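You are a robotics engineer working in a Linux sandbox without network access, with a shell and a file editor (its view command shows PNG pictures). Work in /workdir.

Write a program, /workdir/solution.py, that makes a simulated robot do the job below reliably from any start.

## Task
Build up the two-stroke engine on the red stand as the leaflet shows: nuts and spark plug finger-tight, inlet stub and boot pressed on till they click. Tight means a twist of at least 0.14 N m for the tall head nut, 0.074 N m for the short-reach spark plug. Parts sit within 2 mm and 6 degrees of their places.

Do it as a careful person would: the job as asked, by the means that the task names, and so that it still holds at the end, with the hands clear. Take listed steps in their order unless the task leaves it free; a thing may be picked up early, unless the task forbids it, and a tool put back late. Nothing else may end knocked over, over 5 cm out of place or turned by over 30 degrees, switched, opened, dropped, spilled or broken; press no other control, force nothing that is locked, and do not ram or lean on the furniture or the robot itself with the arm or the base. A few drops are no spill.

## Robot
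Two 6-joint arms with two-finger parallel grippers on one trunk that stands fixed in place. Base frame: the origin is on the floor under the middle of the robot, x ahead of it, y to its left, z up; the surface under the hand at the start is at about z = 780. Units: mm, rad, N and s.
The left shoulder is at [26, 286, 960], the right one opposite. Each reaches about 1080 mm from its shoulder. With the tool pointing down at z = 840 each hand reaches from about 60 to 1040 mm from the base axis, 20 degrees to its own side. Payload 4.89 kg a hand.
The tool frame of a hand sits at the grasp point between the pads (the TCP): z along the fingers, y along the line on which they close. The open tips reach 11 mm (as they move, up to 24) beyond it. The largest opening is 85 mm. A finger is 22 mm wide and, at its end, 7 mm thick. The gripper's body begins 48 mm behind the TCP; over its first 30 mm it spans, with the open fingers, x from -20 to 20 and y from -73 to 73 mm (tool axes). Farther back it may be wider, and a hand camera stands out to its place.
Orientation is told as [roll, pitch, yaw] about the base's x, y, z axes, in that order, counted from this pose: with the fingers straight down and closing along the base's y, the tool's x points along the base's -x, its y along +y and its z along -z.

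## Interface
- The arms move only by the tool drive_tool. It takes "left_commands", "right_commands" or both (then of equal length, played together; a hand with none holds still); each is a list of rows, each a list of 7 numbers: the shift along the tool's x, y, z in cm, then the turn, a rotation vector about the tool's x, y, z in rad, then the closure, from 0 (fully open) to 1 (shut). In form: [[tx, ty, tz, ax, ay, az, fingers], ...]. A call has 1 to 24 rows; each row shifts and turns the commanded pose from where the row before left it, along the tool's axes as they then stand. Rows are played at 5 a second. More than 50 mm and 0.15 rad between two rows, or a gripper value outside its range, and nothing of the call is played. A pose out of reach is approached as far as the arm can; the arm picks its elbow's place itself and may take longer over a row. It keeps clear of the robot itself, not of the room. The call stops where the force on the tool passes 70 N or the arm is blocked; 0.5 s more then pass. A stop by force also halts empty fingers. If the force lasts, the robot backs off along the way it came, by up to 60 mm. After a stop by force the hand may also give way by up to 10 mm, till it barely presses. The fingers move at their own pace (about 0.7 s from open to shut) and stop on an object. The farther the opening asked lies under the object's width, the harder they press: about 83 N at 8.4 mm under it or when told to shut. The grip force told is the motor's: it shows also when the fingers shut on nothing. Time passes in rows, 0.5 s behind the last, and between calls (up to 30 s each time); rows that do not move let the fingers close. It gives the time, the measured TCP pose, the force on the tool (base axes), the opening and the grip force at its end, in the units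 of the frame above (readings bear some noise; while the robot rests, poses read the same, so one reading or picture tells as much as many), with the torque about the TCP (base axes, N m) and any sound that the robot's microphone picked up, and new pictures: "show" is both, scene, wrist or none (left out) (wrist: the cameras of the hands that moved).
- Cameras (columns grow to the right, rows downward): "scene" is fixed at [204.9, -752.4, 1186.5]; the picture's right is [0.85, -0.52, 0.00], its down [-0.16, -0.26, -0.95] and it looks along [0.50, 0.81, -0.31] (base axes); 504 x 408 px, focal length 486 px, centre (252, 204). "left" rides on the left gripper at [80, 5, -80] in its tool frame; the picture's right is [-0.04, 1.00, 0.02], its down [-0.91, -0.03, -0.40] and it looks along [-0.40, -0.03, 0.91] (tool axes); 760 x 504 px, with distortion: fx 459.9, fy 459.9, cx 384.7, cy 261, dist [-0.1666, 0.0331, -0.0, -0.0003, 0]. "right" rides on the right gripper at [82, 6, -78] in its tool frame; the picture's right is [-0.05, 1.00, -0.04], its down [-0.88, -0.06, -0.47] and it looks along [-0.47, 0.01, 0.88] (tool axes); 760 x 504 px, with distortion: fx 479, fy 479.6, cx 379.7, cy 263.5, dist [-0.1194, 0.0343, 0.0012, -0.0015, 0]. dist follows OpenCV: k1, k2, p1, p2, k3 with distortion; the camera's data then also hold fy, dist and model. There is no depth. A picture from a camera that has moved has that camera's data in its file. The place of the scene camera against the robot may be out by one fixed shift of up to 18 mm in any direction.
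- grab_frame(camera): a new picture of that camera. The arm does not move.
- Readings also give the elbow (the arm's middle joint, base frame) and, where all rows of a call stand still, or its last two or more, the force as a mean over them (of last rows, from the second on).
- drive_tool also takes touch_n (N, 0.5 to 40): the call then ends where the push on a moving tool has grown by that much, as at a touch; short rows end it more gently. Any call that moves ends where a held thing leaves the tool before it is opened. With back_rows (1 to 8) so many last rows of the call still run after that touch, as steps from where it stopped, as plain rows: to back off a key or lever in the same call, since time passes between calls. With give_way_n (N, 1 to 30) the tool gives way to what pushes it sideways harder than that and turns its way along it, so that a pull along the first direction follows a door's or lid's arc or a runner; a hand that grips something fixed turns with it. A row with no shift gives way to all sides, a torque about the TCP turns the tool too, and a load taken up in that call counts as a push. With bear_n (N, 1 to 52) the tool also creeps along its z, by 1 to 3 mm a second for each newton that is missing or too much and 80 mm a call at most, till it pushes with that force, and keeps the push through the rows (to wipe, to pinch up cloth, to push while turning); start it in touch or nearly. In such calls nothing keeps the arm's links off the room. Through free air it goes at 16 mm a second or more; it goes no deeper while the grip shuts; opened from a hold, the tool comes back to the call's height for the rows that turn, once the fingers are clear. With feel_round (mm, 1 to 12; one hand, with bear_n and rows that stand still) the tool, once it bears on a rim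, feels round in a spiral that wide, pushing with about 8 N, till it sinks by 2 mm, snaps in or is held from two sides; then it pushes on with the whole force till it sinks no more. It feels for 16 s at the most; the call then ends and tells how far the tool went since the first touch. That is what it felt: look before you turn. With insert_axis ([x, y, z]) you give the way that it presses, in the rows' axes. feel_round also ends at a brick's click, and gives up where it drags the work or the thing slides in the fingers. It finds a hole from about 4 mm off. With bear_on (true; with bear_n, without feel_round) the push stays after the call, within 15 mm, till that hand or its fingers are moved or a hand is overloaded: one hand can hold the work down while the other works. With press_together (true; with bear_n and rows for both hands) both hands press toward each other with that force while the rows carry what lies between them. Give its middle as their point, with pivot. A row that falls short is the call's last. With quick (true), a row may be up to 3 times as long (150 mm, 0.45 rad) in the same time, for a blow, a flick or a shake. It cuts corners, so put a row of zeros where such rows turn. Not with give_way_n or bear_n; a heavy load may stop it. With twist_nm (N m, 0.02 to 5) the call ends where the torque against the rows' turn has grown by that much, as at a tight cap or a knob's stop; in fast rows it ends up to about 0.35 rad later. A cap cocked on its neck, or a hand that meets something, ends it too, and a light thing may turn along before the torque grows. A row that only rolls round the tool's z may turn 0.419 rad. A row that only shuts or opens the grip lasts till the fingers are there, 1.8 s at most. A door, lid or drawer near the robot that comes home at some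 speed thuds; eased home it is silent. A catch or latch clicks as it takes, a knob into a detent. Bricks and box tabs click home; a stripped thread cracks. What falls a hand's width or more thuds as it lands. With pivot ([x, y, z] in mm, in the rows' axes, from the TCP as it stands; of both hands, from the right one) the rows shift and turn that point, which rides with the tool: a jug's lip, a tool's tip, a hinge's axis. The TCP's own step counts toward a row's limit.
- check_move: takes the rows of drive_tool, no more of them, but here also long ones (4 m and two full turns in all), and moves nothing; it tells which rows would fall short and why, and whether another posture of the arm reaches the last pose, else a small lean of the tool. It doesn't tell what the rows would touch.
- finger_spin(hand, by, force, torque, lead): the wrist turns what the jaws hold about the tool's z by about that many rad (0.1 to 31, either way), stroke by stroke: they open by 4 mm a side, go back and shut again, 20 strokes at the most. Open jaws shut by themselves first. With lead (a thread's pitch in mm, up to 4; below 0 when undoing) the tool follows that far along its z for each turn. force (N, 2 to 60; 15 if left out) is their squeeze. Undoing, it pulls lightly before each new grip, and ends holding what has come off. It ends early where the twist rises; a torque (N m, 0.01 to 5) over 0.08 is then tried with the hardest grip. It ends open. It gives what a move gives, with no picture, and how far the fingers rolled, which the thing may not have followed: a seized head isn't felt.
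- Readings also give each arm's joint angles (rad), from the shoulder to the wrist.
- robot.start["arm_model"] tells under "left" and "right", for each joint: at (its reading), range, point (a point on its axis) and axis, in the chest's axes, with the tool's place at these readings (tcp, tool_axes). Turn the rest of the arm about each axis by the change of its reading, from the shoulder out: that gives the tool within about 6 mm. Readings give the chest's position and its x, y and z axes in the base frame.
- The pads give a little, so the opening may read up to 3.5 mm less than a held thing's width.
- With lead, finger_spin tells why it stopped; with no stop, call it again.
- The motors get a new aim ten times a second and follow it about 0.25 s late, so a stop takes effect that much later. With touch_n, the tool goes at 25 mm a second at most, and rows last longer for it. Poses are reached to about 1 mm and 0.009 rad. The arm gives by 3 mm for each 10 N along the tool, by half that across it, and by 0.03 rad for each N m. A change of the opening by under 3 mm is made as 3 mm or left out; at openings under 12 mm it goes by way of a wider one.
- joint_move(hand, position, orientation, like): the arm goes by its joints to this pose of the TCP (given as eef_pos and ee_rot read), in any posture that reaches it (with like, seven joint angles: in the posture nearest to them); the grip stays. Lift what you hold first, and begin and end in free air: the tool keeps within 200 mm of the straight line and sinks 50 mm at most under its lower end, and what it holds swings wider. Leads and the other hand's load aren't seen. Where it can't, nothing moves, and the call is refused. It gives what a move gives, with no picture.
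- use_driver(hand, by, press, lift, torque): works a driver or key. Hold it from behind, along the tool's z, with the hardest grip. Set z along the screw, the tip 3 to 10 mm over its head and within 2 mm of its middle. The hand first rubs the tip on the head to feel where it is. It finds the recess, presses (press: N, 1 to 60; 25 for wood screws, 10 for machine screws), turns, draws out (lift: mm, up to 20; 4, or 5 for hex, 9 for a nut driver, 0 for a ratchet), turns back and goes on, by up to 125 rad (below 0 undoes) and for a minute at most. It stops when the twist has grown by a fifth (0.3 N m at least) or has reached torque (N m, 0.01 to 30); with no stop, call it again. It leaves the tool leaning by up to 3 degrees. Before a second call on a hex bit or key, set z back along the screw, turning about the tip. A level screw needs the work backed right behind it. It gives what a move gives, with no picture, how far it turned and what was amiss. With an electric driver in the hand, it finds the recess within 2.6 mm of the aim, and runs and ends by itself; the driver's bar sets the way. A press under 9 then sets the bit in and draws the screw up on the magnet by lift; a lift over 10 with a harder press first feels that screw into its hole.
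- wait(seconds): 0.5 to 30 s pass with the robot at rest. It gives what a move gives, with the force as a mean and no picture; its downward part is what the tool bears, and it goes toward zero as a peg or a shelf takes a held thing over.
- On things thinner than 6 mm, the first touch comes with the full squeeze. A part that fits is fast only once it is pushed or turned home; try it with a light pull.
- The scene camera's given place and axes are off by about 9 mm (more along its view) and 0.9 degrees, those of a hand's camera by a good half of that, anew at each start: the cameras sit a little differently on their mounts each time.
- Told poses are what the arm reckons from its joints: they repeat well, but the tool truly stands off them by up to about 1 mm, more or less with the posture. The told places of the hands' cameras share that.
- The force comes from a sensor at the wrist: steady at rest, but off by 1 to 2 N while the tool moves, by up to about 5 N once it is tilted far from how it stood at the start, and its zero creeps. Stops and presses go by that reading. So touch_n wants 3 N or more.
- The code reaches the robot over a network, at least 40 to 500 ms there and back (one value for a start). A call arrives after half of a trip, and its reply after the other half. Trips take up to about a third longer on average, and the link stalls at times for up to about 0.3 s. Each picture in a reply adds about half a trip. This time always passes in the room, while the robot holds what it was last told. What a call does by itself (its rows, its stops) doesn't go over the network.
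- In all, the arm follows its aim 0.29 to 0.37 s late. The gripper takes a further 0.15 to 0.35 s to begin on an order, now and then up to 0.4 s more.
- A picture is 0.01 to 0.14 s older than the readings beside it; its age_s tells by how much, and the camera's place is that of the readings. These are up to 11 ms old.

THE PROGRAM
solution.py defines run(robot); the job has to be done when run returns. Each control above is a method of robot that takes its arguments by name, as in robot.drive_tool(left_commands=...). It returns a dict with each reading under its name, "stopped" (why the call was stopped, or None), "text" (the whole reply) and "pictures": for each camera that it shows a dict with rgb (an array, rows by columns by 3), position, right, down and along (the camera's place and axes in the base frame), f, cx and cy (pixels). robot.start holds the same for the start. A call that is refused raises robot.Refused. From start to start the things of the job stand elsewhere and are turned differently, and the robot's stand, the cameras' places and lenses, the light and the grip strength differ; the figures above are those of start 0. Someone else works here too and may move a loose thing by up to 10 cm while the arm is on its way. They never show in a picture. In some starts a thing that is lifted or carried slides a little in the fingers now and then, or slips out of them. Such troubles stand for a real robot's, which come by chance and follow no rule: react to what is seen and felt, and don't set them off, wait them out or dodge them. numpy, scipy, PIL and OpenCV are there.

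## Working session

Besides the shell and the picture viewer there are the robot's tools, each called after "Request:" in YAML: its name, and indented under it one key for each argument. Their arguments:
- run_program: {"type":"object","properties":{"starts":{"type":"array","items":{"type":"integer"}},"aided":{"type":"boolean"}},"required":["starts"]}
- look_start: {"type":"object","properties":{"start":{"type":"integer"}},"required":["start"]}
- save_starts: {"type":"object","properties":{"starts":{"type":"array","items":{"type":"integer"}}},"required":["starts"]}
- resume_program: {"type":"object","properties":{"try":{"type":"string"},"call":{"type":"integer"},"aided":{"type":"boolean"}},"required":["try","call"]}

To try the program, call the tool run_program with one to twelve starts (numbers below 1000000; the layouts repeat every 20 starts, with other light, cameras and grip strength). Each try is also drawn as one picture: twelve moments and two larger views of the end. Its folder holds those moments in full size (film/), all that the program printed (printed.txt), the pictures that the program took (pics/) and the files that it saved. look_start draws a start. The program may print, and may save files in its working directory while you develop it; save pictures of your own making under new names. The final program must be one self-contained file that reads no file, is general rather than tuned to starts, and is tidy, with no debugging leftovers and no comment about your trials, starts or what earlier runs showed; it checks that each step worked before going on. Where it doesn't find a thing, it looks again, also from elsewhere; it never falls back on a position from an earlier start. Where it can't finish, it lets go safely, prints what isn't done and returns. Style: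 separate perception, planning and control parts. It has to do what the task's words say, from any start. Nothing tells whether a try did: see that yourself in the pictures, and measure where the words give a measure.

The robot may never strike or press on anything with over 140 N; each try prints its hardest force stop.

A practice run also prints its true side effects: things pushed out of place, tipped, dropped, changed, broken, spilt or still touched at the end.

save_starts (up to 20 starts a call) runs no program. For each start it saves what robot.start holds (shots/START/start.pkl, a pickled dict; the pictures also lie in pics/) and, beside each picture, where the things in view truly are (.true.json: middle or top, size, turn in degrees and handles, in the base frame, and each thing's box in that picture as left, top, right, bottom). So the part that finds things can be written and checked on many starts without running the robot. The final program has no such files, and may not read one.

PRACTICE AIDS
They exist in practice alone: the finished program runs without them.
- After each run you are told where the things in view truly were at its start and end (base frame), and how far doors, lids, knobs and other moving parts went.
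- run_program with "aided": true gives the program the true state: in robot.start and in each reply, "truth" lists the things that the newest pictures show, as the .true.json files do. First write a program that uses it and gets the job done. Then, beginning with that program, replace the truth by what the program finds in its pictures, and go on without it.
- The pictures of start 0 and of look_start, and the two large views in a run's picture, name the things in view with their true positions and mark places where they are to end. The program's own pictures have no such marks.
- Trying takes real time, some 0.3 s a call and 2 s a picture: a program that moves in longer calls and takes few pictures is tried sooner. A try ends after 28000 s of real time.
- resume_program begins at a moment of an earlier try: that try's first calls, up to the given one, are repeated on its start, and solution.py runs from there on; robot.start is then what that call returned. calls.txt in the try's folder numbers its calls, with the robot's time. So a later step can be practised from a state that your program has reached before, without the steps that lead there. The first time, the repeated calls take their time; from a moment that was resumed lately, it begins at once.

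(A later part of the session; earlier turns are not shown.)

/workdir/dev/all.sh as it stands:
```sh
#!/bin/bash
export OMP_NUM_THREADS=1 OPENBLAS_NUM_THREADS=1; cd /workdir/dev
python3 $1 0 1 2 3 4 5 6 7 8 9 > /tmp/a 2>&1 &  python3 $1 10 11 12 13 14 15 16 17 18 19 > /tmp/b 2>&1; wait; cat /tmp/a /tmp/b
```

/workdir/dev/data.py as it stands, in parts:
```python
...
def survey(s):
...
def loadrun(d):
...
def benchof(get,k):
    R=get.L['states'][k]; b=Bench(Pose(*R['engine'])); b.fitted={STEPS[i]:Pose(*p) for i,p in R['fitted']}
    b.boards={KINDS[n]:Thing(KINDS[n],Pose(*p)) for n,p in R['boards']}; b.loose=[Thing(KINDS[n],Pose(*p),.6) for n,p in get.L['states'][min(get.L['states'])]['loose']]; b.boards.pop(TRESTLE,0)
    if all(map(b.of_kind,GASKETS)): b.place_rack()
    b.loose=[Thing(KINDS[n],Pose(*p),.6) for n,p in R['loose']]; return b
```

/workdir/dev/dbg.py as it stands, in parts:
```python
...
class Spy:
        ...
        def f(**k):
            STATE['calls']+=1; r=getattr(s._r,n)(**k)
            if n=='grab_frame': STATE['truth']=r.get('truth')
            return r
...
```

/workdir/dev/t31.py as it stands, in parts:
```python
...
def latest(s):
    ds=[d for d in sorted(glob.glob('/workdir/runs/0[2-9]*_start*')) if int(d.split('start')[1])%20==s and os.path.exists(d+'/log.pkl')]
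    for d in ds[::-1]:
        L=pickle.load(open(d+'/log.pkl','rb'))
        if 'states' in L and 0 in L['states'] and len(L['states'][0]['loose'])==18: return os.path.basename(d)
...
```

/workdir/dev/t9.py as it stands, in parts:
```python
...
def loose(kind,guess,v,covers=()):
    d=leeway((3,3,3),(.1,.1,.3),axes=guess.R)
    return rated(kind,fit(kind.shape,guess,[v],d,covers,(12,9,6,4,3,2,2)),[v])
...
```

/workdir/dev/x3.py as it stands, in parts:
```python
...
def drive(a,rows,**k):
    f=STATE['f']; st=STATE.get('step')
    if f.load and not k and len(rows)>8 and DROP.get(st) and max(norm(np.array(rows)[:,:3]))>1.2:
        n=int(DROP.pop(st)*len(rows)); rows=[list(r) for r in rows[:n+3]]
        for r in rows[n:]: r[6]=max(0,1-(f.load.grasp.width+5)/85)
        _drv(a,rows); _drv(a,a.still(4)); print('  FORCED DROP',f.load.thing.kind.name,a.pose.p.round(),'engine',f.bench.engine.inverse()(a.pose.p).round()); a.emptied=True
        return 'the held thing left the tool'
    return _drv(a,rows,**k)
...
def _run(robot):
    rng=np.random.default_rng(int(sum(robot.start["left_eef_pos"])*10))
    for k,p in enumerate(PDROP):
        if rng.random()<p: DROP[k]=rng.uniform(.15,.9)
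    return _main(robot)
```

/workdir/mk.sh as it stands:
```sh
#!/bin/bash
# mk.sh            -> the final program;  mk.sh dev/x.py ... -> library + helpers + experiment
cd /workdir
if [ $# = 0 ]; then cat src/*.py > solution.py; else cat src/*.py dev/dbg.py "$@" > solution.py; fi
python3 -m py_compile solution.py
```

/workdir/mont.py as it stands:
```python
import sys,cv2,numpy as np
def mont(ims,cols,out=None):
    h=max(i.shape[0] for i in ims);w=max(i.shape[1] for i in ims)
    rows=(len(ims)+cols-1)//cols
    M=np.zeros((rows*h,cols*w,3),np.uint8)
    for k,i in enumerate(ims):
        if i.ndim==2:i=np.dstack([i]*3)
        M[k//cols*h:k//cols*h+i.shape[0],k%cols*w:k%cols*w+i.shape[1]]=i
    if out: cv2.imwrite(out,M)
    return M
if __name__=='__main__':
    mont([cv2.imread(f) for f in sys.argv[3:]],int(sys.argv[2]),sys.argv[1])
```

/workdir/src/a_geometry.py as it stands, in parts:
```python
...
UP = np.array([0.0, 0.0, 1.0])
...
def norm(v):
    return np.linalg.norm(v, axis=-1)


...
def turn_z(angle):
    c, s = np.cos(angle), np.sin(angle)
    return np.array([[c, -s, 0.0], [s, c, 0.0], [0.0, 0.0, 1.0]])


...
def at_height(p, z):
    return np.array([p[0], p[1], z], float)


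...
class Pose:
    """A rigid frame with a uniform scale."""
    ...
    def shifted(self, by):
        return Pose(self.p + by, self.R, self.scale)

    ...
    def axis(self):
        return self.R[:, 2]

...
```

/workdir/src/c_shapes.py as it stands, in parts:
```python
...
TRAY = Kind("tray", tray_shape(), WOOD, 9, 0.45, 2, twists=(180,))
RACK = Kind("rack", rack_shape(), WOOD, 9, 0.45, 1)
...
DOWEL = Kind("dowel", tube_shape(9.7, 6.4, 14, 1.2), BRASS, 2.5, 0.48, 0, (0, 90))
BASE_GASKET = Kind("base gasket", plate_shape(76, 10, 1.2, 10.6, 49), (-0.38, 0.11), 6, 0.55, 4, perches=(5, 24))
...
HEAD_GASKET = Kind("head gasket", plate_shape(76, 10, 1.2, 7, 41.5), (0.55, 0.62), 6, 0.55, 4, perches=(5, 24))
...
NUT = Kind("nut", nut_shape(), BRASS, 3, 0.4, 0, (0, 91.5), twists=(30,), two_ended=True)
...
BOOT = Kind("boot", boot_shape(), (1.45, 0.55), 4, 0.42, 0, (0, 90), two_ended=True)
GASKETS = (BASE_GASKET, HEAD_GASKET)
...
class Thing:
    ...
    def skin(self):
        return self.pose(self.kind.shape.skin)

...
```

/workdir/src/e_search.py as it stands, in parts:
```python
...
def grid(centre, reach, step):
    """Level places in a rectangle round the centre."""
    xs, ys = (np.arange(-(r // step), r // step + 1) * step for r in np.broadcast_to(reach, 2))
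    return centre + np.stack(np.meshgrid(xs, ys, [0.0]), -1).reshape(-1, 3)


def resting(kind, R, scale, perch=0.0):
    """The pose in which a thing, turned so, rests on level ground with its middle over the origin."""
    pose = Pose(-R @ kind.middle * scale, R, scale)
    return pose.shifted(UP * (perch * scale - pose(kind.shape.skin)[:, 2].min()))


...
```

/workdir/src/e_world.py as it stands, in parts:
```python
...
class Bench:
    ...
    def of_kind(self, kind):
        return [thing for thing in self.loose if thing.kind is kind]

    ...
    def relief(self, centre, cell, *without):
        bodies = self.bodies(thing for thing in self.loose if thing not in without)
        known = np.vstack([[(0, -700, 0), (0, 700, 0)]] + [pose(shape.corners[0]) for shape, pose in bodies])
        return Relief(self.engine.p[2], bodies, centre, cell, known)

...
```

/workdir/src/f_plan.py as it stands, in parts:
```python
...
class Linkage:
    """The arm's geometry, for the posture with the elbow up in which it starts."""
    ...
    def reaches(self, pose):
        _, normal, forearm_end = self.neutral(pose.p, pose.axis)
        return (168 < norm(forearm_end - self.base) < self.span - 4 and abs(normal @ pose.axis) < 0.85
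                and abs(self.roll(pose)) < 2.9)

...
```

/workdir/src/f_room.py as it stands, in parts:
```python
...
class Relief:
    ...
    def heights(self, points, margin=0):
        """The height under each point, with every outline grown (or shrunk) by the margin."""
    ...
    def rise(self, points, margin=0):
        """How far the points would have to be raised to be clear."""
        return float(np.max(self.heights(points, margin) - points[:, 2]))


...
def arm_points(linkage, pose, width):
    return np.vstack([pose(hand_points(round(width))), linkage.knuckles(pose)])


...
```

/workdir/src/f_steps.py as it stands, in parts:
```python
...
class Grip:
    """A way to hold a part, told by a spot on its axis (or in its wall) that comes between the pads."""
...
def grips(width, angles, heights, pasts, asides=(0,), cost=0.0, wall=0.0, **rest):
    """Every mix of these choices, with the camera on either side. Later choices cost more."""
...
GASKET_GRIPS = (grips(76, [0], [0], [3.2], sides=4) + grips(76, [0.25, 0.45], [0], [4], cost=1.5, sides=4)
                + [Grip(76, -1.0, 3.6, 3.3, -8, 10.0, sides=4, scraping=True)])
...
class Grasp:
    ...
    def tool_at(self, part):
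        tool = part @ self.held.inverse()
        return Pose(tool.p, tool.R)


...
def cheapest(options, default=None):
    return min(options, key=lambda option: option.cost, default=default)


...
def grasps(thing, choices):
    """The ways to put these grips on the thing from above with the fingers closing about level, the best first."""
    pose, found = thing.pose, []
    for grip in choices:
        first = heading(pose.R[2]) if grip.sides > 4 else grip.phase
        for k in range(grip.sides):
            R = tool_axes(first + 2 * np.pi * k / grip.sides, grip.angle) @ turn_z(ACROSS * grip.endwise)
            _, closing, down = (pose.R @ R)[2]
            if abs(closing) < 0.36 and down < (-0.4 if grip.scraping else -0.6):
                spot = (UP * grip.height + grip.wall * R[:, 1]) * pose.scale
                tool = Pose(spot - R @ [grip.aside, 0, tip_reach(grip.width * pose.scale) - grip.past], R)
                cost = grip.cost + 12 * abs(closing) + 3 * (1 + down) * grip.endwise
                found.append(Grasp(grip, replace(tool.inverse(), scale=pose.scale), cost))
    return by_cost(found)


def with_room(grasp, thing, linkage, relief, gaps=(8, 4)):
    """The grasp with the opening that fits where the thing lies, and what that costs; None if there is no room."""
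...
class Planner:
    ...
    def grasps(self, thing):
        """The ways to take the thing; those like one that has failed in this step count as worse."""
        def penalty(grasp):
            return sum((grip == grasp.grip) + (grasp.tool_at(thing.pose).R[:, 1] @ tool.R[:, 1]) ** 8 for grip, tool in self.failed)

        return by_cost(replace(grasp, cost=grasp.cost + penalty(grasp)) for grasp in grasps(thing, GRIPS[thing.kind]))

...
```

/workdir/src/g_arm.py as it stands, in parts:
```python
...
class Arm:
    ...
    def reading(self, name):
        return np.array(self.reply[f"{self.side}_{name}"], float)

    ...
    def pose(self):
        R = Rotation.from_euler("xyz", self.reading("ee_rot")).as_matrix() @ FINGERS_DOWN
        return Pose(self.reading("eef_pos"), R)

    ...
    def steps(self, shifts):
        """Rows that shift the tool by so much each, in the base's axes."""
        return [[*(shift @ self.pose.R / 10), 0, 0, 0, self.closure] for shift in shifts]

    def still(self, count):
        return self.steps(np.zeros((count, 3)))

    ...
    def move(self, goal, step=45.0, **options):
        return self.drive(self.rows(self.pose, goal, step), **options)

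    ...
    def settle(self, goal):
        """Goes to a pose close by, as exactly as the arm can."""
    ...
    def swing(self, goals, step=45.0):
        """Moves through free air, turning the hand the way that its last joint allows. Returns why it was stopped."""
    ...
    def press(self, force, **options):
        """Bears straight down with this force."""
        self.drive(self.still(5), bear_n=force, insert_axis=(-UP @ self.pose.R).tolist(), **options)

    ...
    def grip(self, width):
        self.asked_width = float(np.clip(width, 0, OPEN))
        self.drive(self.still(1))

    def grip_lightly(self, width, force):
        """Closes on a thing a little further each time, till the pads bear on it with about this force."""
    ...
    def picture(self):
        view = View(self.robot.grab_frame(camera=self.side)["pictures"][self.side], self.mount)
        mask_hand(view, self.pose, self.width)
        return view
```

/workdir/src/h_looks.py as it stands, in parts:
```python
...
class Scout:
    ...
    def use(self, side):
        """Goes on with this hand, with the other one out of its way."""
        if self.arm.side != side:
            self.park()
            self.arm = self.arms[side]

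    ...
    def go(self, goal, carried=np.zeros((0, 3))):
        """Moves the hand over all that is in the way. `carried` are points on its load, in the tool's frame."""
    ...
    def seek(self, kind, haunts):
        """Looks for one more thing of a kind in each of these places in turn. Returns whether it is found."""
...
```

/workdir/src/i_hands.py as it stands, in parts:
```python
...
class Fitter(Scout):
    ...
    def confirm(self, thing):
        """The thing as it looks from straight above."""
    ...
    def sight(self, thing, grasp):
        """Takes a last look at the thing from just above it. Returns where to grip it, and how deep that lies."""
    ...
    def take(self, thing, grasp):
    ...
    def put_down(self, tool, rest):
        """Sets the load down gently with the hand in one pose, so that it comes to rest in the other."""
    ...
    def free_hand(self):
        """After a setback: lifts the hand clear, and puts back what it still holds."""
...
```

View /workdir/v/a.png

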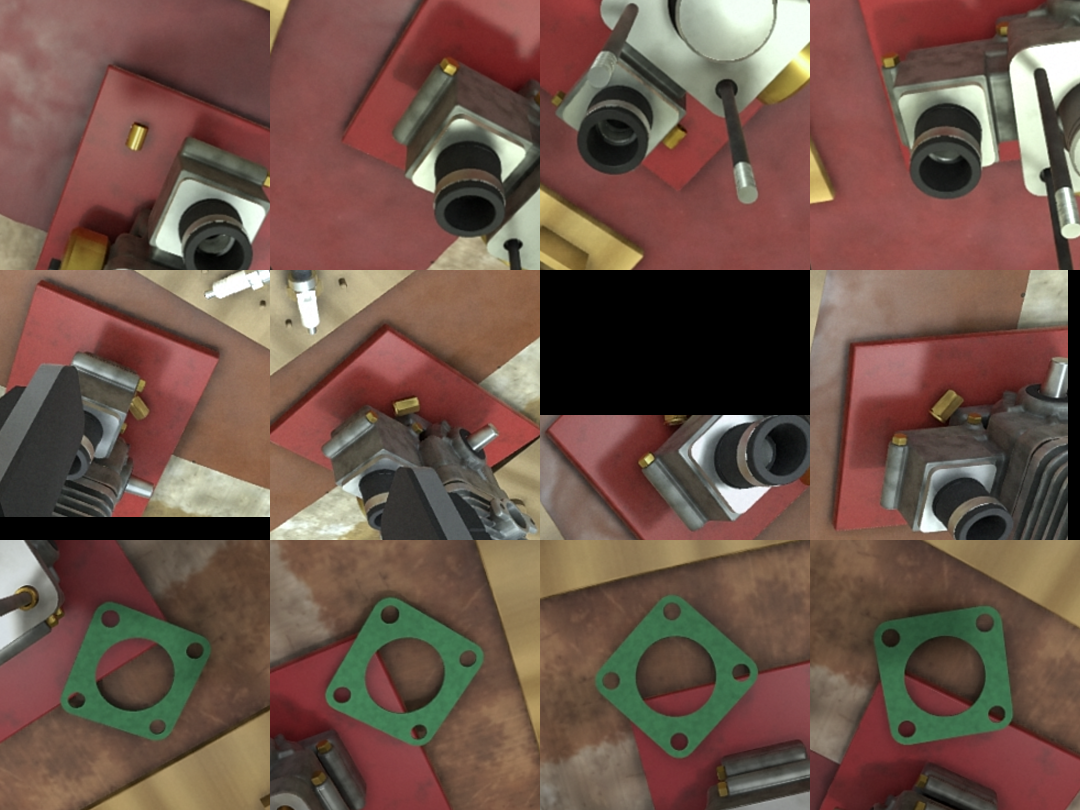

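```bash
cd /workdir && cat > dev/x5.py <<'EOF'

# experiment: scraping flat gaskets, dragging with the fingertips
STOP_AT=99
def say(*a): print('  X',*a)
def flat_spot(f,t):
    b=f.bench; rel=b.relief(t.middle,2.0,t); rel1=b.relief(t.middle,1.0,t)
    mid=(b.boards[RACK].pose([-70,76,0])*2+b.engine.p)/3
    S=grid(mid,150,10); S[:,2]=rel.heights(S)
    S=S[(rel.heights(S,58)-rel.heights(S,-58)<.5)&(S[:,2]<b.engine.p[2]+11)&(S[:,0]>min(b.engine.p[0],b.boards[RACK].pose.p[0])-20)]
    for s in sorted(S,key=lambda s:norm(s-mid))[::3][:40]:
        u=Thing(t.kind,resting(t.kind,t.pose.R,t.pose.scale).shifted(s))
        if scr(f,u,-1.2,rel1): return u
def scr(f,t,lean,rel=None):
    rel=rel or f.bench.relief(t.middle,.5,t)
    return cheapest(filter(None,(with_room(g,t,f.arm.linkage,rel) for g in grasps(t,[Grip(76,lean,3.9,3.3,-8,0,sides=4,scraping=True)]))))
def scrape(f,t,lean,press,mode):
    arm=f.arm; t.pose=f.confirm(t).pose; g=scr(f,t,lean)
    if not g: return say(t.kind.name,lean,'no room')
    tool,depth=f.sight(t,g); arm.settle(tool.shifted(UP*(depth+3)))
    arm.move(tool.shifted(-UP*3),4.0,touch_n=4); arm.press(press); z=arm.pose.p[2]-tool.p[2]
    if mode>0: arm.grip_lightly(g.width,mode)
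    else: arm.grip(g.width+mode)
    a=(arm.width-g.width,arm.squeeze,arm.reading('force')[2]); o=arm.pose
    arm.rise(20,3.0); arm.drive(arm.still(5))
    ok=arm.squeeze>.8
    if ok: arm.swing([arm.pose.shifted(UP*60),arm.pose],32)
    say(t.kind.name[:4],(lean,press,mode),'OK' if arm.squeeze>.8 else 'late' if ok else 'fail','z%.1f dw%.1f sq%.1f Fz%.0f -> %.1f'%(z,*a,arm.squeeze),'#%d'%len(LOG)); arm.picture()
    if arm.squeeze>.8: arm.move(o.shifted(UP*3),4.0,touch_n=4)
    arm.grip(g.width+8); arm.rise(30)
def drag(f,t,force):
    arm=f.arm; b=f.bench; t.pose=f.confirm(t).pose; rel=b.relief(t.middle,.5,t)
    top=at_height(t.pose([31,0,0]) if t.kind in GASKETS else t.middle,t.skin[:,2].max())
    best=None
    for k in range(8):
        way=turn_z(k*np.pi/4)[:,0]*30
        if max(rel.rise(t.skin+way*s,2) for s in (.3,.6,1))>2 or rel.rise(t.skin+way,-5)<-3: continue
        p=Thing(TRAY,Pose(top))
        for g in grasps(p,grips(0,[0],[0],[0],sides=8)):
            tool=g.tool_at(p.pose)
            if arm.linkage.reaches(tool) and all(rel.rise(arm_points(arm.linkage,tool.shifted(way*s),0),2.5)<.6 for s in (0,.5,1)): best=tool,way
    if not best: return say('drag',t.kind.name,'no way')
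    tool,way=best; arm.asked_width=0.; f.go(tool.shifted(UP*15)); arm.settle(tool.shifted(UP*8)); arm.move(tool.shifted(-UP*3),2.,touch_n=3.5)
    arm.drive(arm.steps([way/10]*10),bear_n=force); arm.rise(20)
    m=t.middle; b.loose.remove(t)
    if f.seek(t.kind,[(m,110)]):
        d=b.loose[-1].middle-m; say('drag',t.kind.name,force,'tilt %.0f along-axis %.1f'%(np.degrees(t.pose.tilt),abs(t.pose.axis@way)/30),'went %.0f aside %.0f'%(d@way/30,np.cross(way,d)[2]/30))
    else: say('drag',t.kind.name,'lost')
def _run(robot):
    rng=np.random.default_rng(int(sum(robot.start["left_eef_pos"])*10)); f=Fitter(robot); f.survey(); b=f.bench
    def attempt(fn,kind,*a):
        try:
            if not b.of_kind(kind) and f.astray: f.seek(kind,[(f.astray.middle,150)])
            if b.of_kind(kind): fn(f,b.of_kind(kind)[-1],*a)
        except Setback as e: say(kind.name,a,e); f.load=None; f.free_hand()
    V={HEAD_GASKET:[(-1.0,25,5),(-1.0,25,-1.5),(-1.2,6,5),(-1.2,25,-1.5),(-1.2,6,-1.5),(-.8,25,-1.5),(-1.2,25,5)],BASE_GASKET:[(-1.0,25,-.8),(-1.2,6,-.8),(-1.2,25,-.8),(-1.0,6,-.8),(-1.0,12,-2)]}
    for kind in (HEAD_GASKET,BASE_GASKET):
        t=b.of_kind(kind)[0]; u=flat_spot(f,t)
        if not u: say('no spot'); continue
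        try:
            g=cheapest(filter(None,(with_room(g,t,f.arm.linkage,b.relief(t.middle,.5,t)) for g in grasps(t,GASKET_GRIPS[:1]))))
            f.take(t,g); f.put_down(f.load.grasp.tool_at(u.pose),u.pose); b.loose.pop(); f.seek(kind,[(u.middle,130)])
        except Setback as e: say(e); f.free_hand(); continue
        for k in (rng.permutation(len(V[kind])) if kind is HEAD_GASKET else [*rng.permutation(4),4]): attempt(scrape,kind,*V[kind][k])
        attempt(drag,kind,rng.choice([4,8]))
    f.use('right')
    for kind in (NUT,DOWEL,BOOT): attempt(drag,kind,rng.choice([3,7]))
EOF
sed -i 's/bear_n=force)/bear_n=float(force))/' dev/x5.py
sed -i 's/down < (-0.4 if grip.scraping else -0.6)/down < (-0.3 if grip.scraping else -0.6)/' src/f_steps.py
./mk.sh dev/x5.py && cd dev && cat > t38.py <<'EOF'
from data import *
from t31 import latest
LOG=[]
exec(open('x5.py').read())
class F: pass
for s in map(int,sys.argv[1:]):
    d=latest(s)
    if not d: continue
    G=loadrun(d); f=F(); f.bench=b=benchof(G,0); f.arm=F(); f.arm.linkage=Linkage(G.L['states'][0]['model']['left'],np.array([0,0,960.])); o=[]
    for k in (HEAD_GASKET,BASE_GASKET):
        t=b.of_kind(k)[0]; u=flat_spot(f,t)
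        if u: t.pose=u.pose; o+=[(u.middle-UP*b.engine.p[2]).round(),[bool(scr(f,t,l)) for l in (-.8,-1,-1.2)]]
    print(s,*o,flush=True)
EOF
time ./all.sh t38.py
```

```text
0 [492.  71.   1.] [True, True, True]
1 [340. 164.   1.] [True, True, True]
2 [629.  17.   1.] [True, True, True]
3
4
5
6 [648.  38.   1.] [True, True, True]
7
8 [444.  55.   1.] [True, True, True]
10
11
12 [603.  79.   1.] [True, True, True]
13 [312. 151.   1.] [True, True, True]
15 [494. 101.   1.] [True, True, True]
17
18
19 [544.  14.   1.] [True, True, True]
real	0m8.254s
user	0m15.058s
sys	0m0.354s
```

Request:
run_program:
  starts: [0,1,2,6,8,12,15,19]
  aided: true

```text
start 0: the program ran to its end; ended at 431 s after 214 calls; force stops 0; side effects: none; picture: runs/034_start0/film.png
truly, at the start (base frame, mm): reed valve block middle [718.0, -296.0, 807.0], turned 49.0 degrees; green base gasket middle [505.0, 196.0, 805.0], turned -84.0 degrees; finned cylinder barrel middle [694.0, 203.0, 827.0], turned 115.0 degrees; copper head gasket middle [492.0, 323.0, 805.0], turned -73.0 degrees; cylinder head middle [610.0, 332.0, 812.0], turned -160.0 degrees; hollow dowel middle [523.0, -208.0, 795.0], turned -127.0 degrees; head washer middle [541.0, -138.0, 798.0], turned 108.0 degrees; hollow dowel middle [731.0, -113.0, 795.0], turned -176.0 degrees; head washer middle [544.0, -180.0, 798.0], turned 67.0 degrees; head washer middle [547.0, -222.0, 798.0], turned 98.0 degrees; head washer middle [549.0, -262.0, 798.0], turned 91.0 degrees; rubber inlet stub middle [614.0, -338.0, 795.0], turned 27.0 degrees; tall head nut middle [668.0, -314.0, 794.0], turned -6.0 degrees; tall head nut middle [607.0, -119.0, 795.0], turned -170.0 degrees; tall head nut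 middle [754.0, -249.0, 795.0], turned -152.0 degrees; tall head nut middle [665.0, -173.0, 795.0], turned -114.0 degrees
truly, at the end (base frame, mm): reed valve block middle [719.0, -319.0, 807.0], turned 45.0 degrees; green base gasket middle [515.0, 51.0, 781.0], turned -84.0 degrees; finned cylinder barrel middle [694.0, 203.0, 827.0], turned 115.0 degrees; copper head gasket middle [492.0, 323.0, 805.0], turned -73.0 degrees; cylinder head middle [610.0, 332.0, 812.0], turned -160.0 degrees; hollow dowel middle [531.0, -217.0, 795.0], turned -131.0 degrees; hollow dowel middle [745.0, -138.0, 795.0], turned -180.0 degrees; head washer middle [553.0, -192.0, 798.0], turned 63.0 degrees; head washer middle [554.0, -233.0, 798.0], turned 94.0 degrees; head washer middle [553.0, -274.0, 798.0], turned 87.0 degrees; rubber inlet stub middle [614.0, -352.0, 795.0], turned 25.0 degrees; tall head nut middle [668.0, -334.0, 794.0], turned -10.0 degrees; tall head nut middle [620.0, -135.0, 795.0], turned -174.0 degrees; tall head nut middle [757.0, -274.0, 795.0], turned -152.0 degrees; tall head nut middle [674.0, -193.0, 795.0], turned -118.0 degrees; short-reach spark plug middle [555.0, -334.0, 798.0], turned 43.0 degrees
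search nu57
  X drag nut 7 tilt 91 along-axis 0.8 went 26 aside 3
    again #55 0.16 [ -1.28 -10.21   0.  ] 0 deg
  X dowel (np.int64(3),) the dowel is gone from its place
    again #56 0.26 [  8.51 -11.62   0.  ] 4 deg
  X boot (np.int64(3),) the boot is gone from its place
                                                                                                                                                                                                                                                                                                                                                                                                                                                                                                                                                                                                                                                                                                                                                                                                                                                                                                                                                                                                                                                                                                                                                                                                                                                                                                                                                                                                                                                                                                                                                                                                                                                                                                                                                                                                                                                                                                                                                                                                                                                                                                                                                                                                            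                                                                            
END real 698 step None

start 1: the program ran to its end; ended at 182 s after 54 calls; force stops 0; side effects: none; picture: runs/034_start1/film.png
truly, at the start (base frame, mm): reed valve block middle [552.0, -224.0, 811.0], turned -59.0 degrees; green base gasket middle [341.0, 286.0, 807.0], turned -82.0 degrees; finned cylinder barrel middle [517.0, 318.0, 830.0], turned -86.0 degrees; copper head gasket middle [325.0, 398.0, 806.0], turned -84.0 degrees; cylinder head middle [452.0, 417.0, 813.0], turned -82.0 degrees; head washer middle [373.0, -40.0, 802.0], turned -101.0 degrees; hollow dowel middle [399.0, -118.0, 799.0], turned -106.0 degrees; head washer middle [370.0, -81.0, 802.0], turned -79.0 degrees; head washer middle [368.0, -123.0, 802.0], turned -89.0 degrees; head washer middle [366.0, -164.0, 802.0], turned -75.0 degrees; rubber inlet stub middle [353.0, -56.0, 807.0], turned 102.0 degrees; tall head nut middle [505.0, -254.0, 790.0], turned 133.0 degrees; tall head nut middle [436.0, -203.0, 799.0], turned 41.0 degrees; tall head nut middle [336.0, -272.0, 790.0], turned -51.0 degrees; tall head nut middle [500.0, -108.0, 799.0], turned -163.0 degrees; short-reach spark plug middle [440.0, -56.0, 802.0], turned 145.0 degrees
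truly, at the end (base frame, mm): reed valve block middle [552.0, -224.0, 811.0], turned -59.0 degrees; green base gasket middle [341.0, 286.0, 807.0], turned -82.0 degrees; finned cylinder barrel middle [517.0, 318.0, 830.0], turned -86.0 degrees; copper head gasket middle [325.0, 398.0, 806.0], turned -84.0 degrees; cylinder head middle [452.0, 417.0, 813.0], turned -82.0 degrees; hollow dowel middle [403.0, -214.0, 799.0], turned -170.0 degrees; head washer middle [373.0, -40.0, 802.0], turned -101.0 degrees; hollow dowel middle [399.0, -118.0, 799.0], turned -106.0 degrees; head washer middle [370.0, -81.0, 802.0], turned -79.0 degrees; head washer middle [368.0, -123.0, 802.0], turned -89.0 degrees; head washer middle [366.0, -164.0, 802.0], turned -75.0 degrees; rubber inlet stub middle [353.0, -56.0, 807.0], turned 102.0 degrees; tall head nut middle [505.0, -254.0, 790.0], turned 133.0 degrees; tall head nut middle [436.0, -203.0, 799.0], turned 41.0 degrees; tall head nut middle [336.0, -272.0, 790.0], turned -51.0 degrees; tall head nut middle [500.0, -108.0, 799.0], turned -163.0 degrees

  File "solution.py", line 1879, in sight
    planned, covers = grasp.tool_at(thing.pose), bench.bodies([])
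                      ^^^^^^^^^^^^^
AttributeError: 'NoneType' object has no attribute 'tool_at'

                                                                                                                                                                                                                                                                                                                                                                                                                                                                                                                                                                                                                                                                                                                                                                                                                                                                                                                                                                                                                                                                                                                                                                                                                                                                                                                                                                                                                                                                                                                                                                                                                                                                                                                                                                                                                                                                                                                                                                                                                                                                                                                                                                                                                                                                                        
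END real 390 step None Error AttributeError("'NoneType' object has no attribute 'tool_at'")

start 2: the program ran to its end; ended at 537 s after 252 calls; force stops 1, the hardest at 103 N; side effects: none; picture: runs/034_start2/film.png
truly, at the start (base frame, mm): reed valve block middle [485.0, -211.0, 817.0], turned -2.0 degrees; green base gasket middle [404.0, 149.0, 809.0], turned -88.0 degrees; finned cylinder barrel middle [543.0, 155.0, 837.0], turned -88.0 degrees; copper head gasket middle [399.0, 279.0, 809.0], turned -58.0 degrees; cylinder head middle [553.0, 284.0, 817.0], turned -125.0 degrees; hollow dowel middle [504.0, -393.0, 803.0], turned 127.0 degrees; head washer middle [395.0, -225.0, 806.0], turned 78.0 degrees; hollow dowel middle [584.0, -401.0, 803.0], turned -56.0 degrees; head washer middle [399.0, -272.0, 806.0], turned -63.0 degrees; head washer middle [403.0, -318.0, 806.0], turned -92.0 degrees; head washer middle [407.0, -365.0, 806.0], turned -86.0 degrees; rubber inlet stub middle [457.0, -403.0, 813.0], turned -166.0 degrees; tall head nut middle [538.0, -300.0, 803.0], turned 19.0 degrees; tall head nut middle [385.0, -318.0, 803.0], turned 58.0 degrees; tall head nut middle [549.0, -370.0, 803.0], turned -113.0 degrees; tall head nut middle [535.0, -207.0, 803.0], turned -90.0 degrees
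truly, at the end (base frame, mm): reed valve block middle [485.0, -213.0, 817.0], turned -2.0 degrees; green base gasket middle [655.0, -5.0, 787.0], turned -87.0 degrees; finned cylinder barrel middle [543.0, 155.0, 837.0], turned -88.0 degrees; copper head gasket middle [399.0, 279.0, 809.0], turned -58.0 degrees; cylinder head middle [553.0, 284.0, 817.0], turned -125.0 degrees; hollow dowel middle [505.0, -395.0, 803.0], turned 127.0 degrees; head washer middle [395.0, -226.0, 806.0], turned 79.0 degrees; hollow dowel middle [564.0, -423.0, 803.0], turned -56.0 degrees; head washer middle [399.0, -273.0, 806.0], turned -63.0 degrees; head washer middle [404.0, -320.0, 806.0], turned -95.0 degrees; head washer middle [407.0, -366.0, 806.0], turned -86.0 degrees; rubber inlet stub middle [457.0, -405.0, 813.0], turned -166.0 degrees; tall head nut middle [537.0, -319.0, 803.0], turned -62.0 degrees; tall head nut middle [388.0, -320.0, 803.0], turned -23.0 degrees; tall head nut middle [553.0, -373.0, 803.0], turned -32.0 degrees; tall head nut middle [532.0, -209.0, 803.0], turned -172.0 degrees
.0 went 28 aside 1
    again #59 0.73 [-1.45 -0.26  0.  ] 0 deg
      515 to3.5 d[ 0.1  0.4 -7.3] F[-0.1  0.2  0. ] Tz0.00 w0.0/25 STOP 
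      518 be7 d[ 20.  -21.3  -2.6] F[-2.7  1.9  7.7] Tz-0.01 w0.0/24  
  search bo58
  X drag boot 7 tilt 90 along-axis 0.9 went 6 aside 5
                                                                                                                                                                                                                                                                                                                                                                                                                                                                                                                                                                                                                                                                                                                                                                                                                                                                                                                                                                                                                                                                                                                                                                                                                                                                                                                                                                                                                                                                                                                                                                                                                                                                                                                                                                                                                                                                                                                                                                                                                                                                                                                                                                                                                                                                                        
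END real 829 step None

start 6: the program ran to its end; ended at 303 s after 120 calls; force stops 0; side effects: none; picture: runs/034_start6/film.png
truly, at the start (base frame, mm): reed valve block middle [563.0, -161.0, 804.0], turned 179.0 degrees; green base gasket middle [413.0, 226.0, 801.0], turned -100.0 degrees; finned cylinder barrel middle [562.0, 153.0, 823.0], turned -168.0 degrees; copper head gasket middle [433.0, 342.0, 801.0], turned 64.0 degrees; cylinder head middle [552.0, 333.0, 808.0], turned 141.0 degrees; hollow dowel middle [478.0, -267.0, 791.0], turned 82.0 degrees; rubber inlet stub middle [527.0, -234.0, 800.0], turned 32.0 degrees; tall head nut middle [530.0, -361.0, 791.0], turned -7.0 degrees; tall head nut middle [484.0, -208.0, 791.0], turned -73.0 degrees; short-reach spark plug middle [574.0, -304.0, 794.0], turned 13.0 degrees; spark plug boot middle [500.0, -307.0, 794.0], turned -83.0 degrees; long paper towel middle [701.0, -428.0, 778.0], its own corners [[617.0, -341.0, 776.0], [591.0, -437.0, 776.0], [789.0, -473.0, 779.0], [732.0, -369.0, 779.0]], 100% lying open; stand-mounted crankcase middle [502.0, -6.0, 866.0], turned -97.0 degrees; creased paper towel middle [701.0, -493.0, 778.0], its own corners [[647.0, -432.0, 777.0], [660.0, -545.0, 777.0], [777.0, -551.0, 776.0], [774.0, -470.0, 777.0]], 100% lying open; flat paper towel middle [754.0, -383.0, 777.0], its own corners [[689.0, -279.0, 776.0], [641.0, -459.0, 776.0], [815.0, -468.0, 785.0], [869.0, -323.0, 776.0]], 100% lying open; crumpled tissue middle [790.0, -388.0, 785.0]
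truly, at the end (base frame, mm): reed valve block middle [568.0, -186.0, 804.0], turned 177.0 degrees; green base gasket middle [413.0, 227.0, 801.0], turned -98.0 degrees; finned cylinder barrel middle [562.0, 153.0, 823.0], turned -168.0 degrees; copper head gasket middle [433.0, 342.0, 801.0], turned 64.0 degrees; cylinder head middle [552.0, 333.0, 808.0], turned 141.0 degrees; hollow dowel middle [471.0, -298.0, 791.0], turned 79.0 degrees; rubber inlet stub middle [530.0, -259.0, 800.0], turned 31.0 degrees; tall head nut middle [446.0, -322.0, 791.0], turned 45.0 degrees; tall head nut middle [530.0, -382.0, 791.0], turned 75.0 degrees; tall head nut middle [484.0, -233.0, 791.0], turned -158.0 degrees; short-reach spark plug middle [574.0, -330.0, 794.0], turned 12.0 degrees; spark plug boot middle [502.0, -331.0, 794.0], turned 7.0 degrees; engine fittings board middle [461.0, -272.0, 793.0], turned -100.0 degrees; long paper towel middle [701.0, -428.0, 778.0], its own corners [[617.0, -341.0, 776.0], [591.0, -437.0, 776.0], [789.0, -473.0, 779.0], [732.0, -369.0, 779.0]], 100% lying open; flat paper towel middle [754.0, -383.0, 777.0], its own corners [[689.0, -279.0, 776.0], [641.0, -459.0, 776.0], [815.0, -468.0, 785.0], [869.0, -323.0, 776.0]], 100% lying open; creased paper towel middle [701.0, -493.0, 778.0], its own corners [[647.0, -432.0, 777.0], [660.0, -545.0, 777.0], [777.0, -551.0, 776.0], [774.0, -470.0, 777.0]], 100% lying open
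0 went 13 aside -0
    again #35 0.82 [ 1.45 -0.01  0.  ] 0 deg
      282 to3.5 d[ 0.1  0.1 -8.2] F[-0.8 -0.1  3.8] Tz0.02 w0.0/55 STOP 
      285 be7 d[  0.5 -28.5  -2.8] F[-0.4  2.7  5.3] Tz0.00 w0.0/55  
  search bo75
  X drag boot 7 tilt 90 along-axis 1.0 went 24 aside 0
                                                                                                                                                                                                                                                                                                                                                                                                                                                                                                                                                                                                                                                                                                                                                                                                                                                                                                                                                                                                                                                                                                                                                                                                                                                                                                                                                                                                                                                                                                                                                                                                                                                                                                                                                                                                                                                                                                                                                                                                                                                                                                                                                                                                            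                                                                            
END real 541 step None

start 8: the program ran to its end; ended at 576 s after 287 calls; force stops 0; side effects: none; picture: runs/034_start8/film.png
truly, at the start (base frame, mm): reed valve block middle [618.0, -159.0, 803.0], turned -12.0 degrees; green base gasket middle [448.0, 185.0, 797.0], turned -79.0 degrees; finned cylinder barrel middle [639.0, 250.0, 824.0], turned 106.0 degrees; copper head gasket middle [424.0, 314.0, 797.0], turned -88.0 degrees; cylinder head middle [552.0, 342.0, 805.0], turned 170.0 degrees; hollow dowel middle [534.0, -162.0, 789.0], turned 66.0 degrees; head washer middle [495.0, -204.0, 792.0], turned -69.0 degrees; hollow dowel middle [571.0, -209.0, 789.0], turned -52.0 degrees; head washer middle [506.0, -250.0, 792.0], turned 112.0 degrees; head washer middle [517.0, -295.0, 792.0], turned 97.0 degrees; head washer middle [529.0, -342.0, 792.0], turned -52.0 degrees; rubber inlet stub middle [759.0, -328.0, 799.0], turned -152.0 degrees; tall head nut middle [565.0, -376.0, 789.0], turned 32.0 degrees; tall head nut middle [692.0, -348.0, 789.0], turned 6.0 degrees; tall head nut middle [601.0, -268.0, 789.0], turned -167.0 degrees; tall head nut middle [748.0, -252.0, 789.0], turned -59.0 degrees
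truly, at the end (base frame, mm): reed valve block middle [615.0, -174.0, 803.0], turned -16.0 degrees; green base gasket middle [448.0, 185.0, 797.0], turned -79.0 degrees; finned cylinder barrel middle [639.0, 250.0, 824.0], turned 106.0 degrees; copper head gasket middle [464.0, 1.0, 773.0], turned -86.0 degrees; cylinder head middle [552.0, 342.0, 805.0], turned 170.0 degrees; head washer middle [497.0, -257.0, 792.0], turned 109.0 degrees; head washer middle [505.0, -304.0, 792.0], turned 94.0 degrees; head washer middle [514.0, -351.0, 792.0], turned -55.0 degrees; rubber inlet stub middle [745.0, -352.0, 799.0], turned -156.0 degrees; tall head nut middle [551.0, -390.0, 789.0], turned -40.0 degrees; tall head nut middle [677.0, -371.0, 789.0], turned -71.0 degrees; tall head nut middle [590.0, -285.0, 789.0], turned -94.0 degrees; tall head nut middle [742.0, -274.0, 789.0], turned 7.0 degrees; short-reach spark plug middle [552.0, -317.0, 793.0], turned 22.0 degrees; spark plug boot middle [645.0, -259.0, 793.0], turned 44.0 degrees; engine fittings board middle [610.0, -280.0, 791.0], turned -80.0 degrees
t 49 aside 33
    again #61 0.76 [-10.81 -12.94   0.  ] 3 deg
      555 to3.5 d[ 1.2  0.2 -8.6] F[ 0.  -0.2  0.5] Tz-0.01 w0.0/30 STOP 
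      558 be3 d[ 20.5 -21.7  -1.7] F[-0.5 -0.2  1.6] Tz-0.01 w0.0/31  
  search bo66
  X drag boot 3 tilt 90 along-axis 1.0 went 4 aside -0
                                                                                                                                                                                                                                                                                                                                                                                                                                                                                                                                                                                                                                                                                                                                                                                                                                                                                                                                                                                                                                                                                                                                                                                                                                                                                                                                                                                                                                                                                                                                                                                                                                                                                                                                                                                                                                                                                                                                                                                                                                                                                                                                                                                                                                                                                        
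END real 883 step None

start 12: the program ran to its end; ended at 488 s after 203 calls; force stops 0; side effects: none; picture: runs/034_start12/film.png
truly, at the start (base frame, mm): reed valve block middle [687.0, -346.0, 809.0], turned 112.0 degrees; green base gasket middle [616.0, 198.0, 806.0], turned -90.0 degrees; finned cylinder barrel middle [800.0, 169.0, 828.0], turned -134.0 degrees; copper head gasket middle [614.0, 318.0, 805.0], turned 101.0 degrees; cylinder head middle [754.0, 303.0, 812.0], turned 105.0 degrees; hollow dowel middle [563.0, -209.0, 797.0], turned 110.0 degrees; head washer middle [590.0, -202.0, 800.0], turned -86.0 degrees; hollow dowel middle [639.0, -272.0, 797.0], turned -112.0 degrees; head washer middle [593.0, -243.0, 800.0], turned 107.0 degrees; head washer middle [596.0, -285.0, 800.0], turned 106.0 degrees; head washer middle [599.0, -326.0, 800.0], turned -88.0 degrees; rubber inlet stub middle [775.0, -371.0, 805.0], turned -118.0 degrees; tall head nut middle [804.0, -284.0, 796.0], turned 171.0 degrees; tall head nut middle [737.0, -262.0, 796.0], turned 24.0 degrees; tall head nut middle [666.0, -153.0, 788.0], turned -56.0 degrees; tall head nut middle [779.0, -286.0, 796.0], turned -51.0 degrees
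truly, at the end (base frame, mm): reed valve block middle [687.0, -346.0, 809.0], turned 112.0 degrees; green base gasket middle [616.0, 198.0, 806.0], turned -90.0 degrees; finned cylinder barrel middle [800.0, 169.0, 828.0], turned -134.0 degrees; copper head gasket middle [622.0, 68.0, 782.0], turned 100.0 degrees; cylinder head middle [754.0, 303.0, 812.0], turned 105.0 degrees; hollow dowel middle [563.0, -209.0, 797.0], turned 110.0 degrees; head washer middle [590.0, -202.0, 800.0], turned -86.0 degrees; hollow dowel middle [616.0, -275.0, 795.0], turned -85.0 degrees; head washer middle [593.0, -243.0, 800.0], turned 107.0 degrees; head washer middle [596.0, -285.0, 800.0], turned 106.0 degrees; head washer middle [599.0, -326.0, 800.0], turned -88.0 degrees; rubber inlet stub middle [775.0, -371.0, 805.0], turned -118.0 degrees; tall head nut middle [804.0, -284.0, 796.0], turned 171.0 degrees; tall head nut middle [738.0, -264.0, 796.0], turned 24.0 degrees; tall head nut middle [666.0, -153.0, 788.0], turned -56.0 degrees; tall head nut middle [779.0, -286.0, 796.0], turned -51.0 degrees
axis 0.0 went 24 aside 3
    again #57 0.67 [2.76 1.56 0.  ] 1 deg
      463 to3.5 d[ -0.7   0.5 -10.3] F[-0.3 -0.2  0.9] Tz0.02 w0.0/42  
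      466 be7 d[-29.6  -0.5 -11.9] F[0.5 0.2 0.6] Tz0.00 w0.0/43  
  search bo74
  X drag boot 7 tilt 109 along-axis 0.5 went 1 aside -0
                                                                                                                                                                                                                                                                                                                                                                                                                                                                                                                                                                                                                                                                                                                                                                                                                                                                                                                                                                                                                                                                                                                                                                                                                                                                                                                                                                                                                                                                                                                                                                                                                                                                                                                                                                                                                                                                                                                                                                                                                                                                                                                                                                                                                                                                                        
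END real 749 step None

start 15: the program ran to its end; ended at 478 s after 241 calls; force stops 0; side effects: none; picture: runs/034_start15/film.png
truly, at the start (base frame, mm): reed valve block middle [613.0, -94.0, 815.0], turned 64.0 degrees; green base gasket middle [509.0, 263.0, 809.0], turned -86.0 degrees; finned cylinder barrel middle [702.0, 235.0, 834.0], turned 78.0 degrees; copper head gasket middle [499.0, 391.0, 809.0], turned -69.0 degrees; cylinder head middle [629.0, 394.0, 816.0], turned 129.0 degrees; hollow dowel middle [617.0, -213.0, 802.0], turned 124.0 degrees; head washer middle [506.0, -126.0, 805.0], turned -104.0 degrees; hollow dowel middle [660.0, -250.0, 802.0], turned -65.0 degrees; head washer middle [512.0, -168.0, 805.0], turned -68.0 degrees; head washer middle [518.0, -212.0, 805.0], turned -94.0 degrees; head washer middle [523.0, -254.0, 805.0], turned -76.0 degrees; rubber inlet stub middle [648.0, -189.0, 811.0], turned -147.0 degrees; tall head nut middle [585.0, -210.0, 802.0], turned 48.0 degrees; tall head nut middle [508.0, -298.0, 802.0], turned 104.0 degrees; tall head nut middle [566.0, -300.0, 802.0], turned 58.0 degrees; tall head nut middle [690.0, -240.0, 802.0], turned 90.0 degrees
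truly, at the end (base frame, mm): reed valve block middle [622.0, -96.0, 815.0], turned 65.0 degrees; green base gasket middle [515.0, 124.0, 787.0], turned -89.0 degrees; hollow dowel middle [627.0, -215.0, 802.0], turned 125.0 degrees; head washer middle [515.0, -130.0, 805.0], turned -103.0 degrees; hollow dowel middle [674.0, -254.0, 802.0], turned -63.0 degrees; head washer middle [522.0, -172.0, 805.0], turned -67.0 degrees; head washer middle [528.0, -215.0, 805.0], turned -93.0 degrees; head washer middle [534.0, -257.0, 805.0], turned -76.0 degrees; rubber inlet stub middle [657.0, -190.0, 811.0], turned -146.0 degrees; tall head nut middle [593.0, -210.0, 802.0], turned 130.0 degrees; tall head nut middle [516.0, -301.0, 802.0], turned -174.0 degrees; tall head nut middle [575.0, -300.0, 802.0], turned 139.0 degrees; tall head nut middle [690.0, -238.0, 802.0], turned 175.0 degrees; short-reach spark plug middle [635.0, -304.0, 805.0], turned -72.0 degrees; spark plug boot middle [737.0, -373.0, 797.0], turned -79.0 degrees; long paper towel middle [926.0, -310.0, 788.0], its own corners [[826.0, -242.0, 787.0], [821.0, -342.0, 787.0], [1022.0, -337.0, 789.0], [944.0, -246.0, 789.0]], 100% lying open
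axis 0.0 went 28 aside 1
    again #62 0.82 [0.06 0.46 0.  ] 0 deg
      458 to3.5 d[  0.5  -0.1 -10. ] F[ 0.4 -0.3  3.7] Tz-0.01 w0.0/34  
      460 be3 d[-22.  -21.2   0.5] F[0.8 0.  3.7] Tz-0.02 w0.0/36  
  search bo69
  X drag boot 3 tilt 90 along-axis 0.9 went 4 aside 4
                                                                                                                                                                                                                                                                                                                                                                                                                                                                                                                                                                                                                                                                                                                                                                                                                                                                                                                                                                                                                                                                                                                                                                                                                                                                                                                                                                                                                                                                                                                                                                                                                                                                                                                                                                                                                                                                                                                                                                                                                                                                                                                                                                                                            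                                                                            
END real 759 step None

start 19: the program ran to its end; ended at 787 s after 362 calls; force stops 2, the hardest at 70 N; side effects: none; picture: runs/034_start19/film.png
truly, at the start (base frame, mm): reed valve block middle [720.0, -310.0, 814.0], turned 9.0 degrees; green base gasket middle [481.0, 125.0, 807.0], turned -74.0 degrees; finned cylinder barrel middle [586.0, 135.0, 832.0], turned 45.0 degrees; copper head gasket middle [449.0, 242.0, 807.0], turned 97.0 degrees; cylinder head middle [585.0, 286.0, 814.0], turned 118.0 degrees; hollow dowel middle [770.0, -361.0, 800.0], turned 105.0 degrees; head washer middle [545.0, -287.0, 803.0], turned -88.0 degrees; hollow dowel middle [633.0, -369.0, 800.0], turned 46.0 degrees; head washer middle [552.0, -329.0, 803.0], turned 105.0 degrees; head washer middle [558.0, -372.0, 803.0], turned -88.0 degrees; head washer middle [565.0, -414.0, 803.0], turned 110.0 degrees; rubber inlet stub middle [672.0, -316.0, 809.0], turned -71.0 degrees; tall head nut middle [641.0, -405.0, 800.0], turned -111.0 degrees; tall head nut middle [783.0, -437.0, 800.0], turned 175.0 degrees; tall head nut middle [548.0, -440.0, 800.0], turned -67.0 degrees; tall head nut middle [535.0, -266.0, 800.0], turned -153.0 degrees
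truly, at the end (base frame, mm): reed valve block middle [730.0, -317.0, 814.0], turned 13.0 degrees; green base gasket middle [484.0, -23.0, 785.0], turned -74.0 degrees; finned cylinder barrel middle [586.0, 135.0, 832.0], turned 45.0 degrees; copper head gasket middle [563.0, -7.0, 785.0], turned 96.0 degrees; cylinder head middle [585.0, 286.0, 814.0], turned 118.0 degrees; head washer middle [554.0, -306.0, 803.0], turned -84.0 degrees; hollow dowel middle [647.0, -382.0, 800.0], turned 50.0 degrees; head washer middle [563.0, -347.0, 803.0], turned 109.0 degrees; head washer middle [573.0, -390.0, 803.0], turned -85.0 degrees; head washer middle [583.0, -432.0, 803.0], turned 114.0 degrees; rubber inlet stub middle [682.0, -326.0, 809.0], turned -67.0 degrees; tall head nut middle [654.0, -417.0, 800.0], turned 169.0 degrees; tall head nut middle [801.0, -443.0, 800.0], turned -98.0 degrees; tall head nut middle [572.0, -459.0, 800.0], turned 19.0 degrees; tall head nut middle [544.0, -288.0, 800.0], turned -66.0 degrees; short-reach spark plug middle [599.0, -277.0, 804.0], turned 60.0 degrees
5 to3.5 d[-0.1 -0.1 -7.4] F[-0.2  0.8  0.5] Tz-0.01 w0.0/43 STOP 
      758 be7 d[  0.4 -28.2  -0.2] F[-0.5  2.9  6.8] Tz-0.01 w0.0/51  
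  search do65
  X drag dowel 7 tilt 0 along-axis 0.0 went 28 aside 1
    again #83 0.81 [  9.17 -13.13   0.  ] 4 deg
  X drag boot no way
                                                                                                                                                                                                                                                                                                                                                                                                                                                                                                                                                                                                                                                                                                                                                                                                                                                                                                                                                                                                                                                                                                                                                                                                                                                                                                                                                                                                                                                                                                                                                                                                                                                                                                                                                                                                                                                                                                                                                                                                                                                                                                                                                                                                                                                                                        
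END real 1072 step None
```

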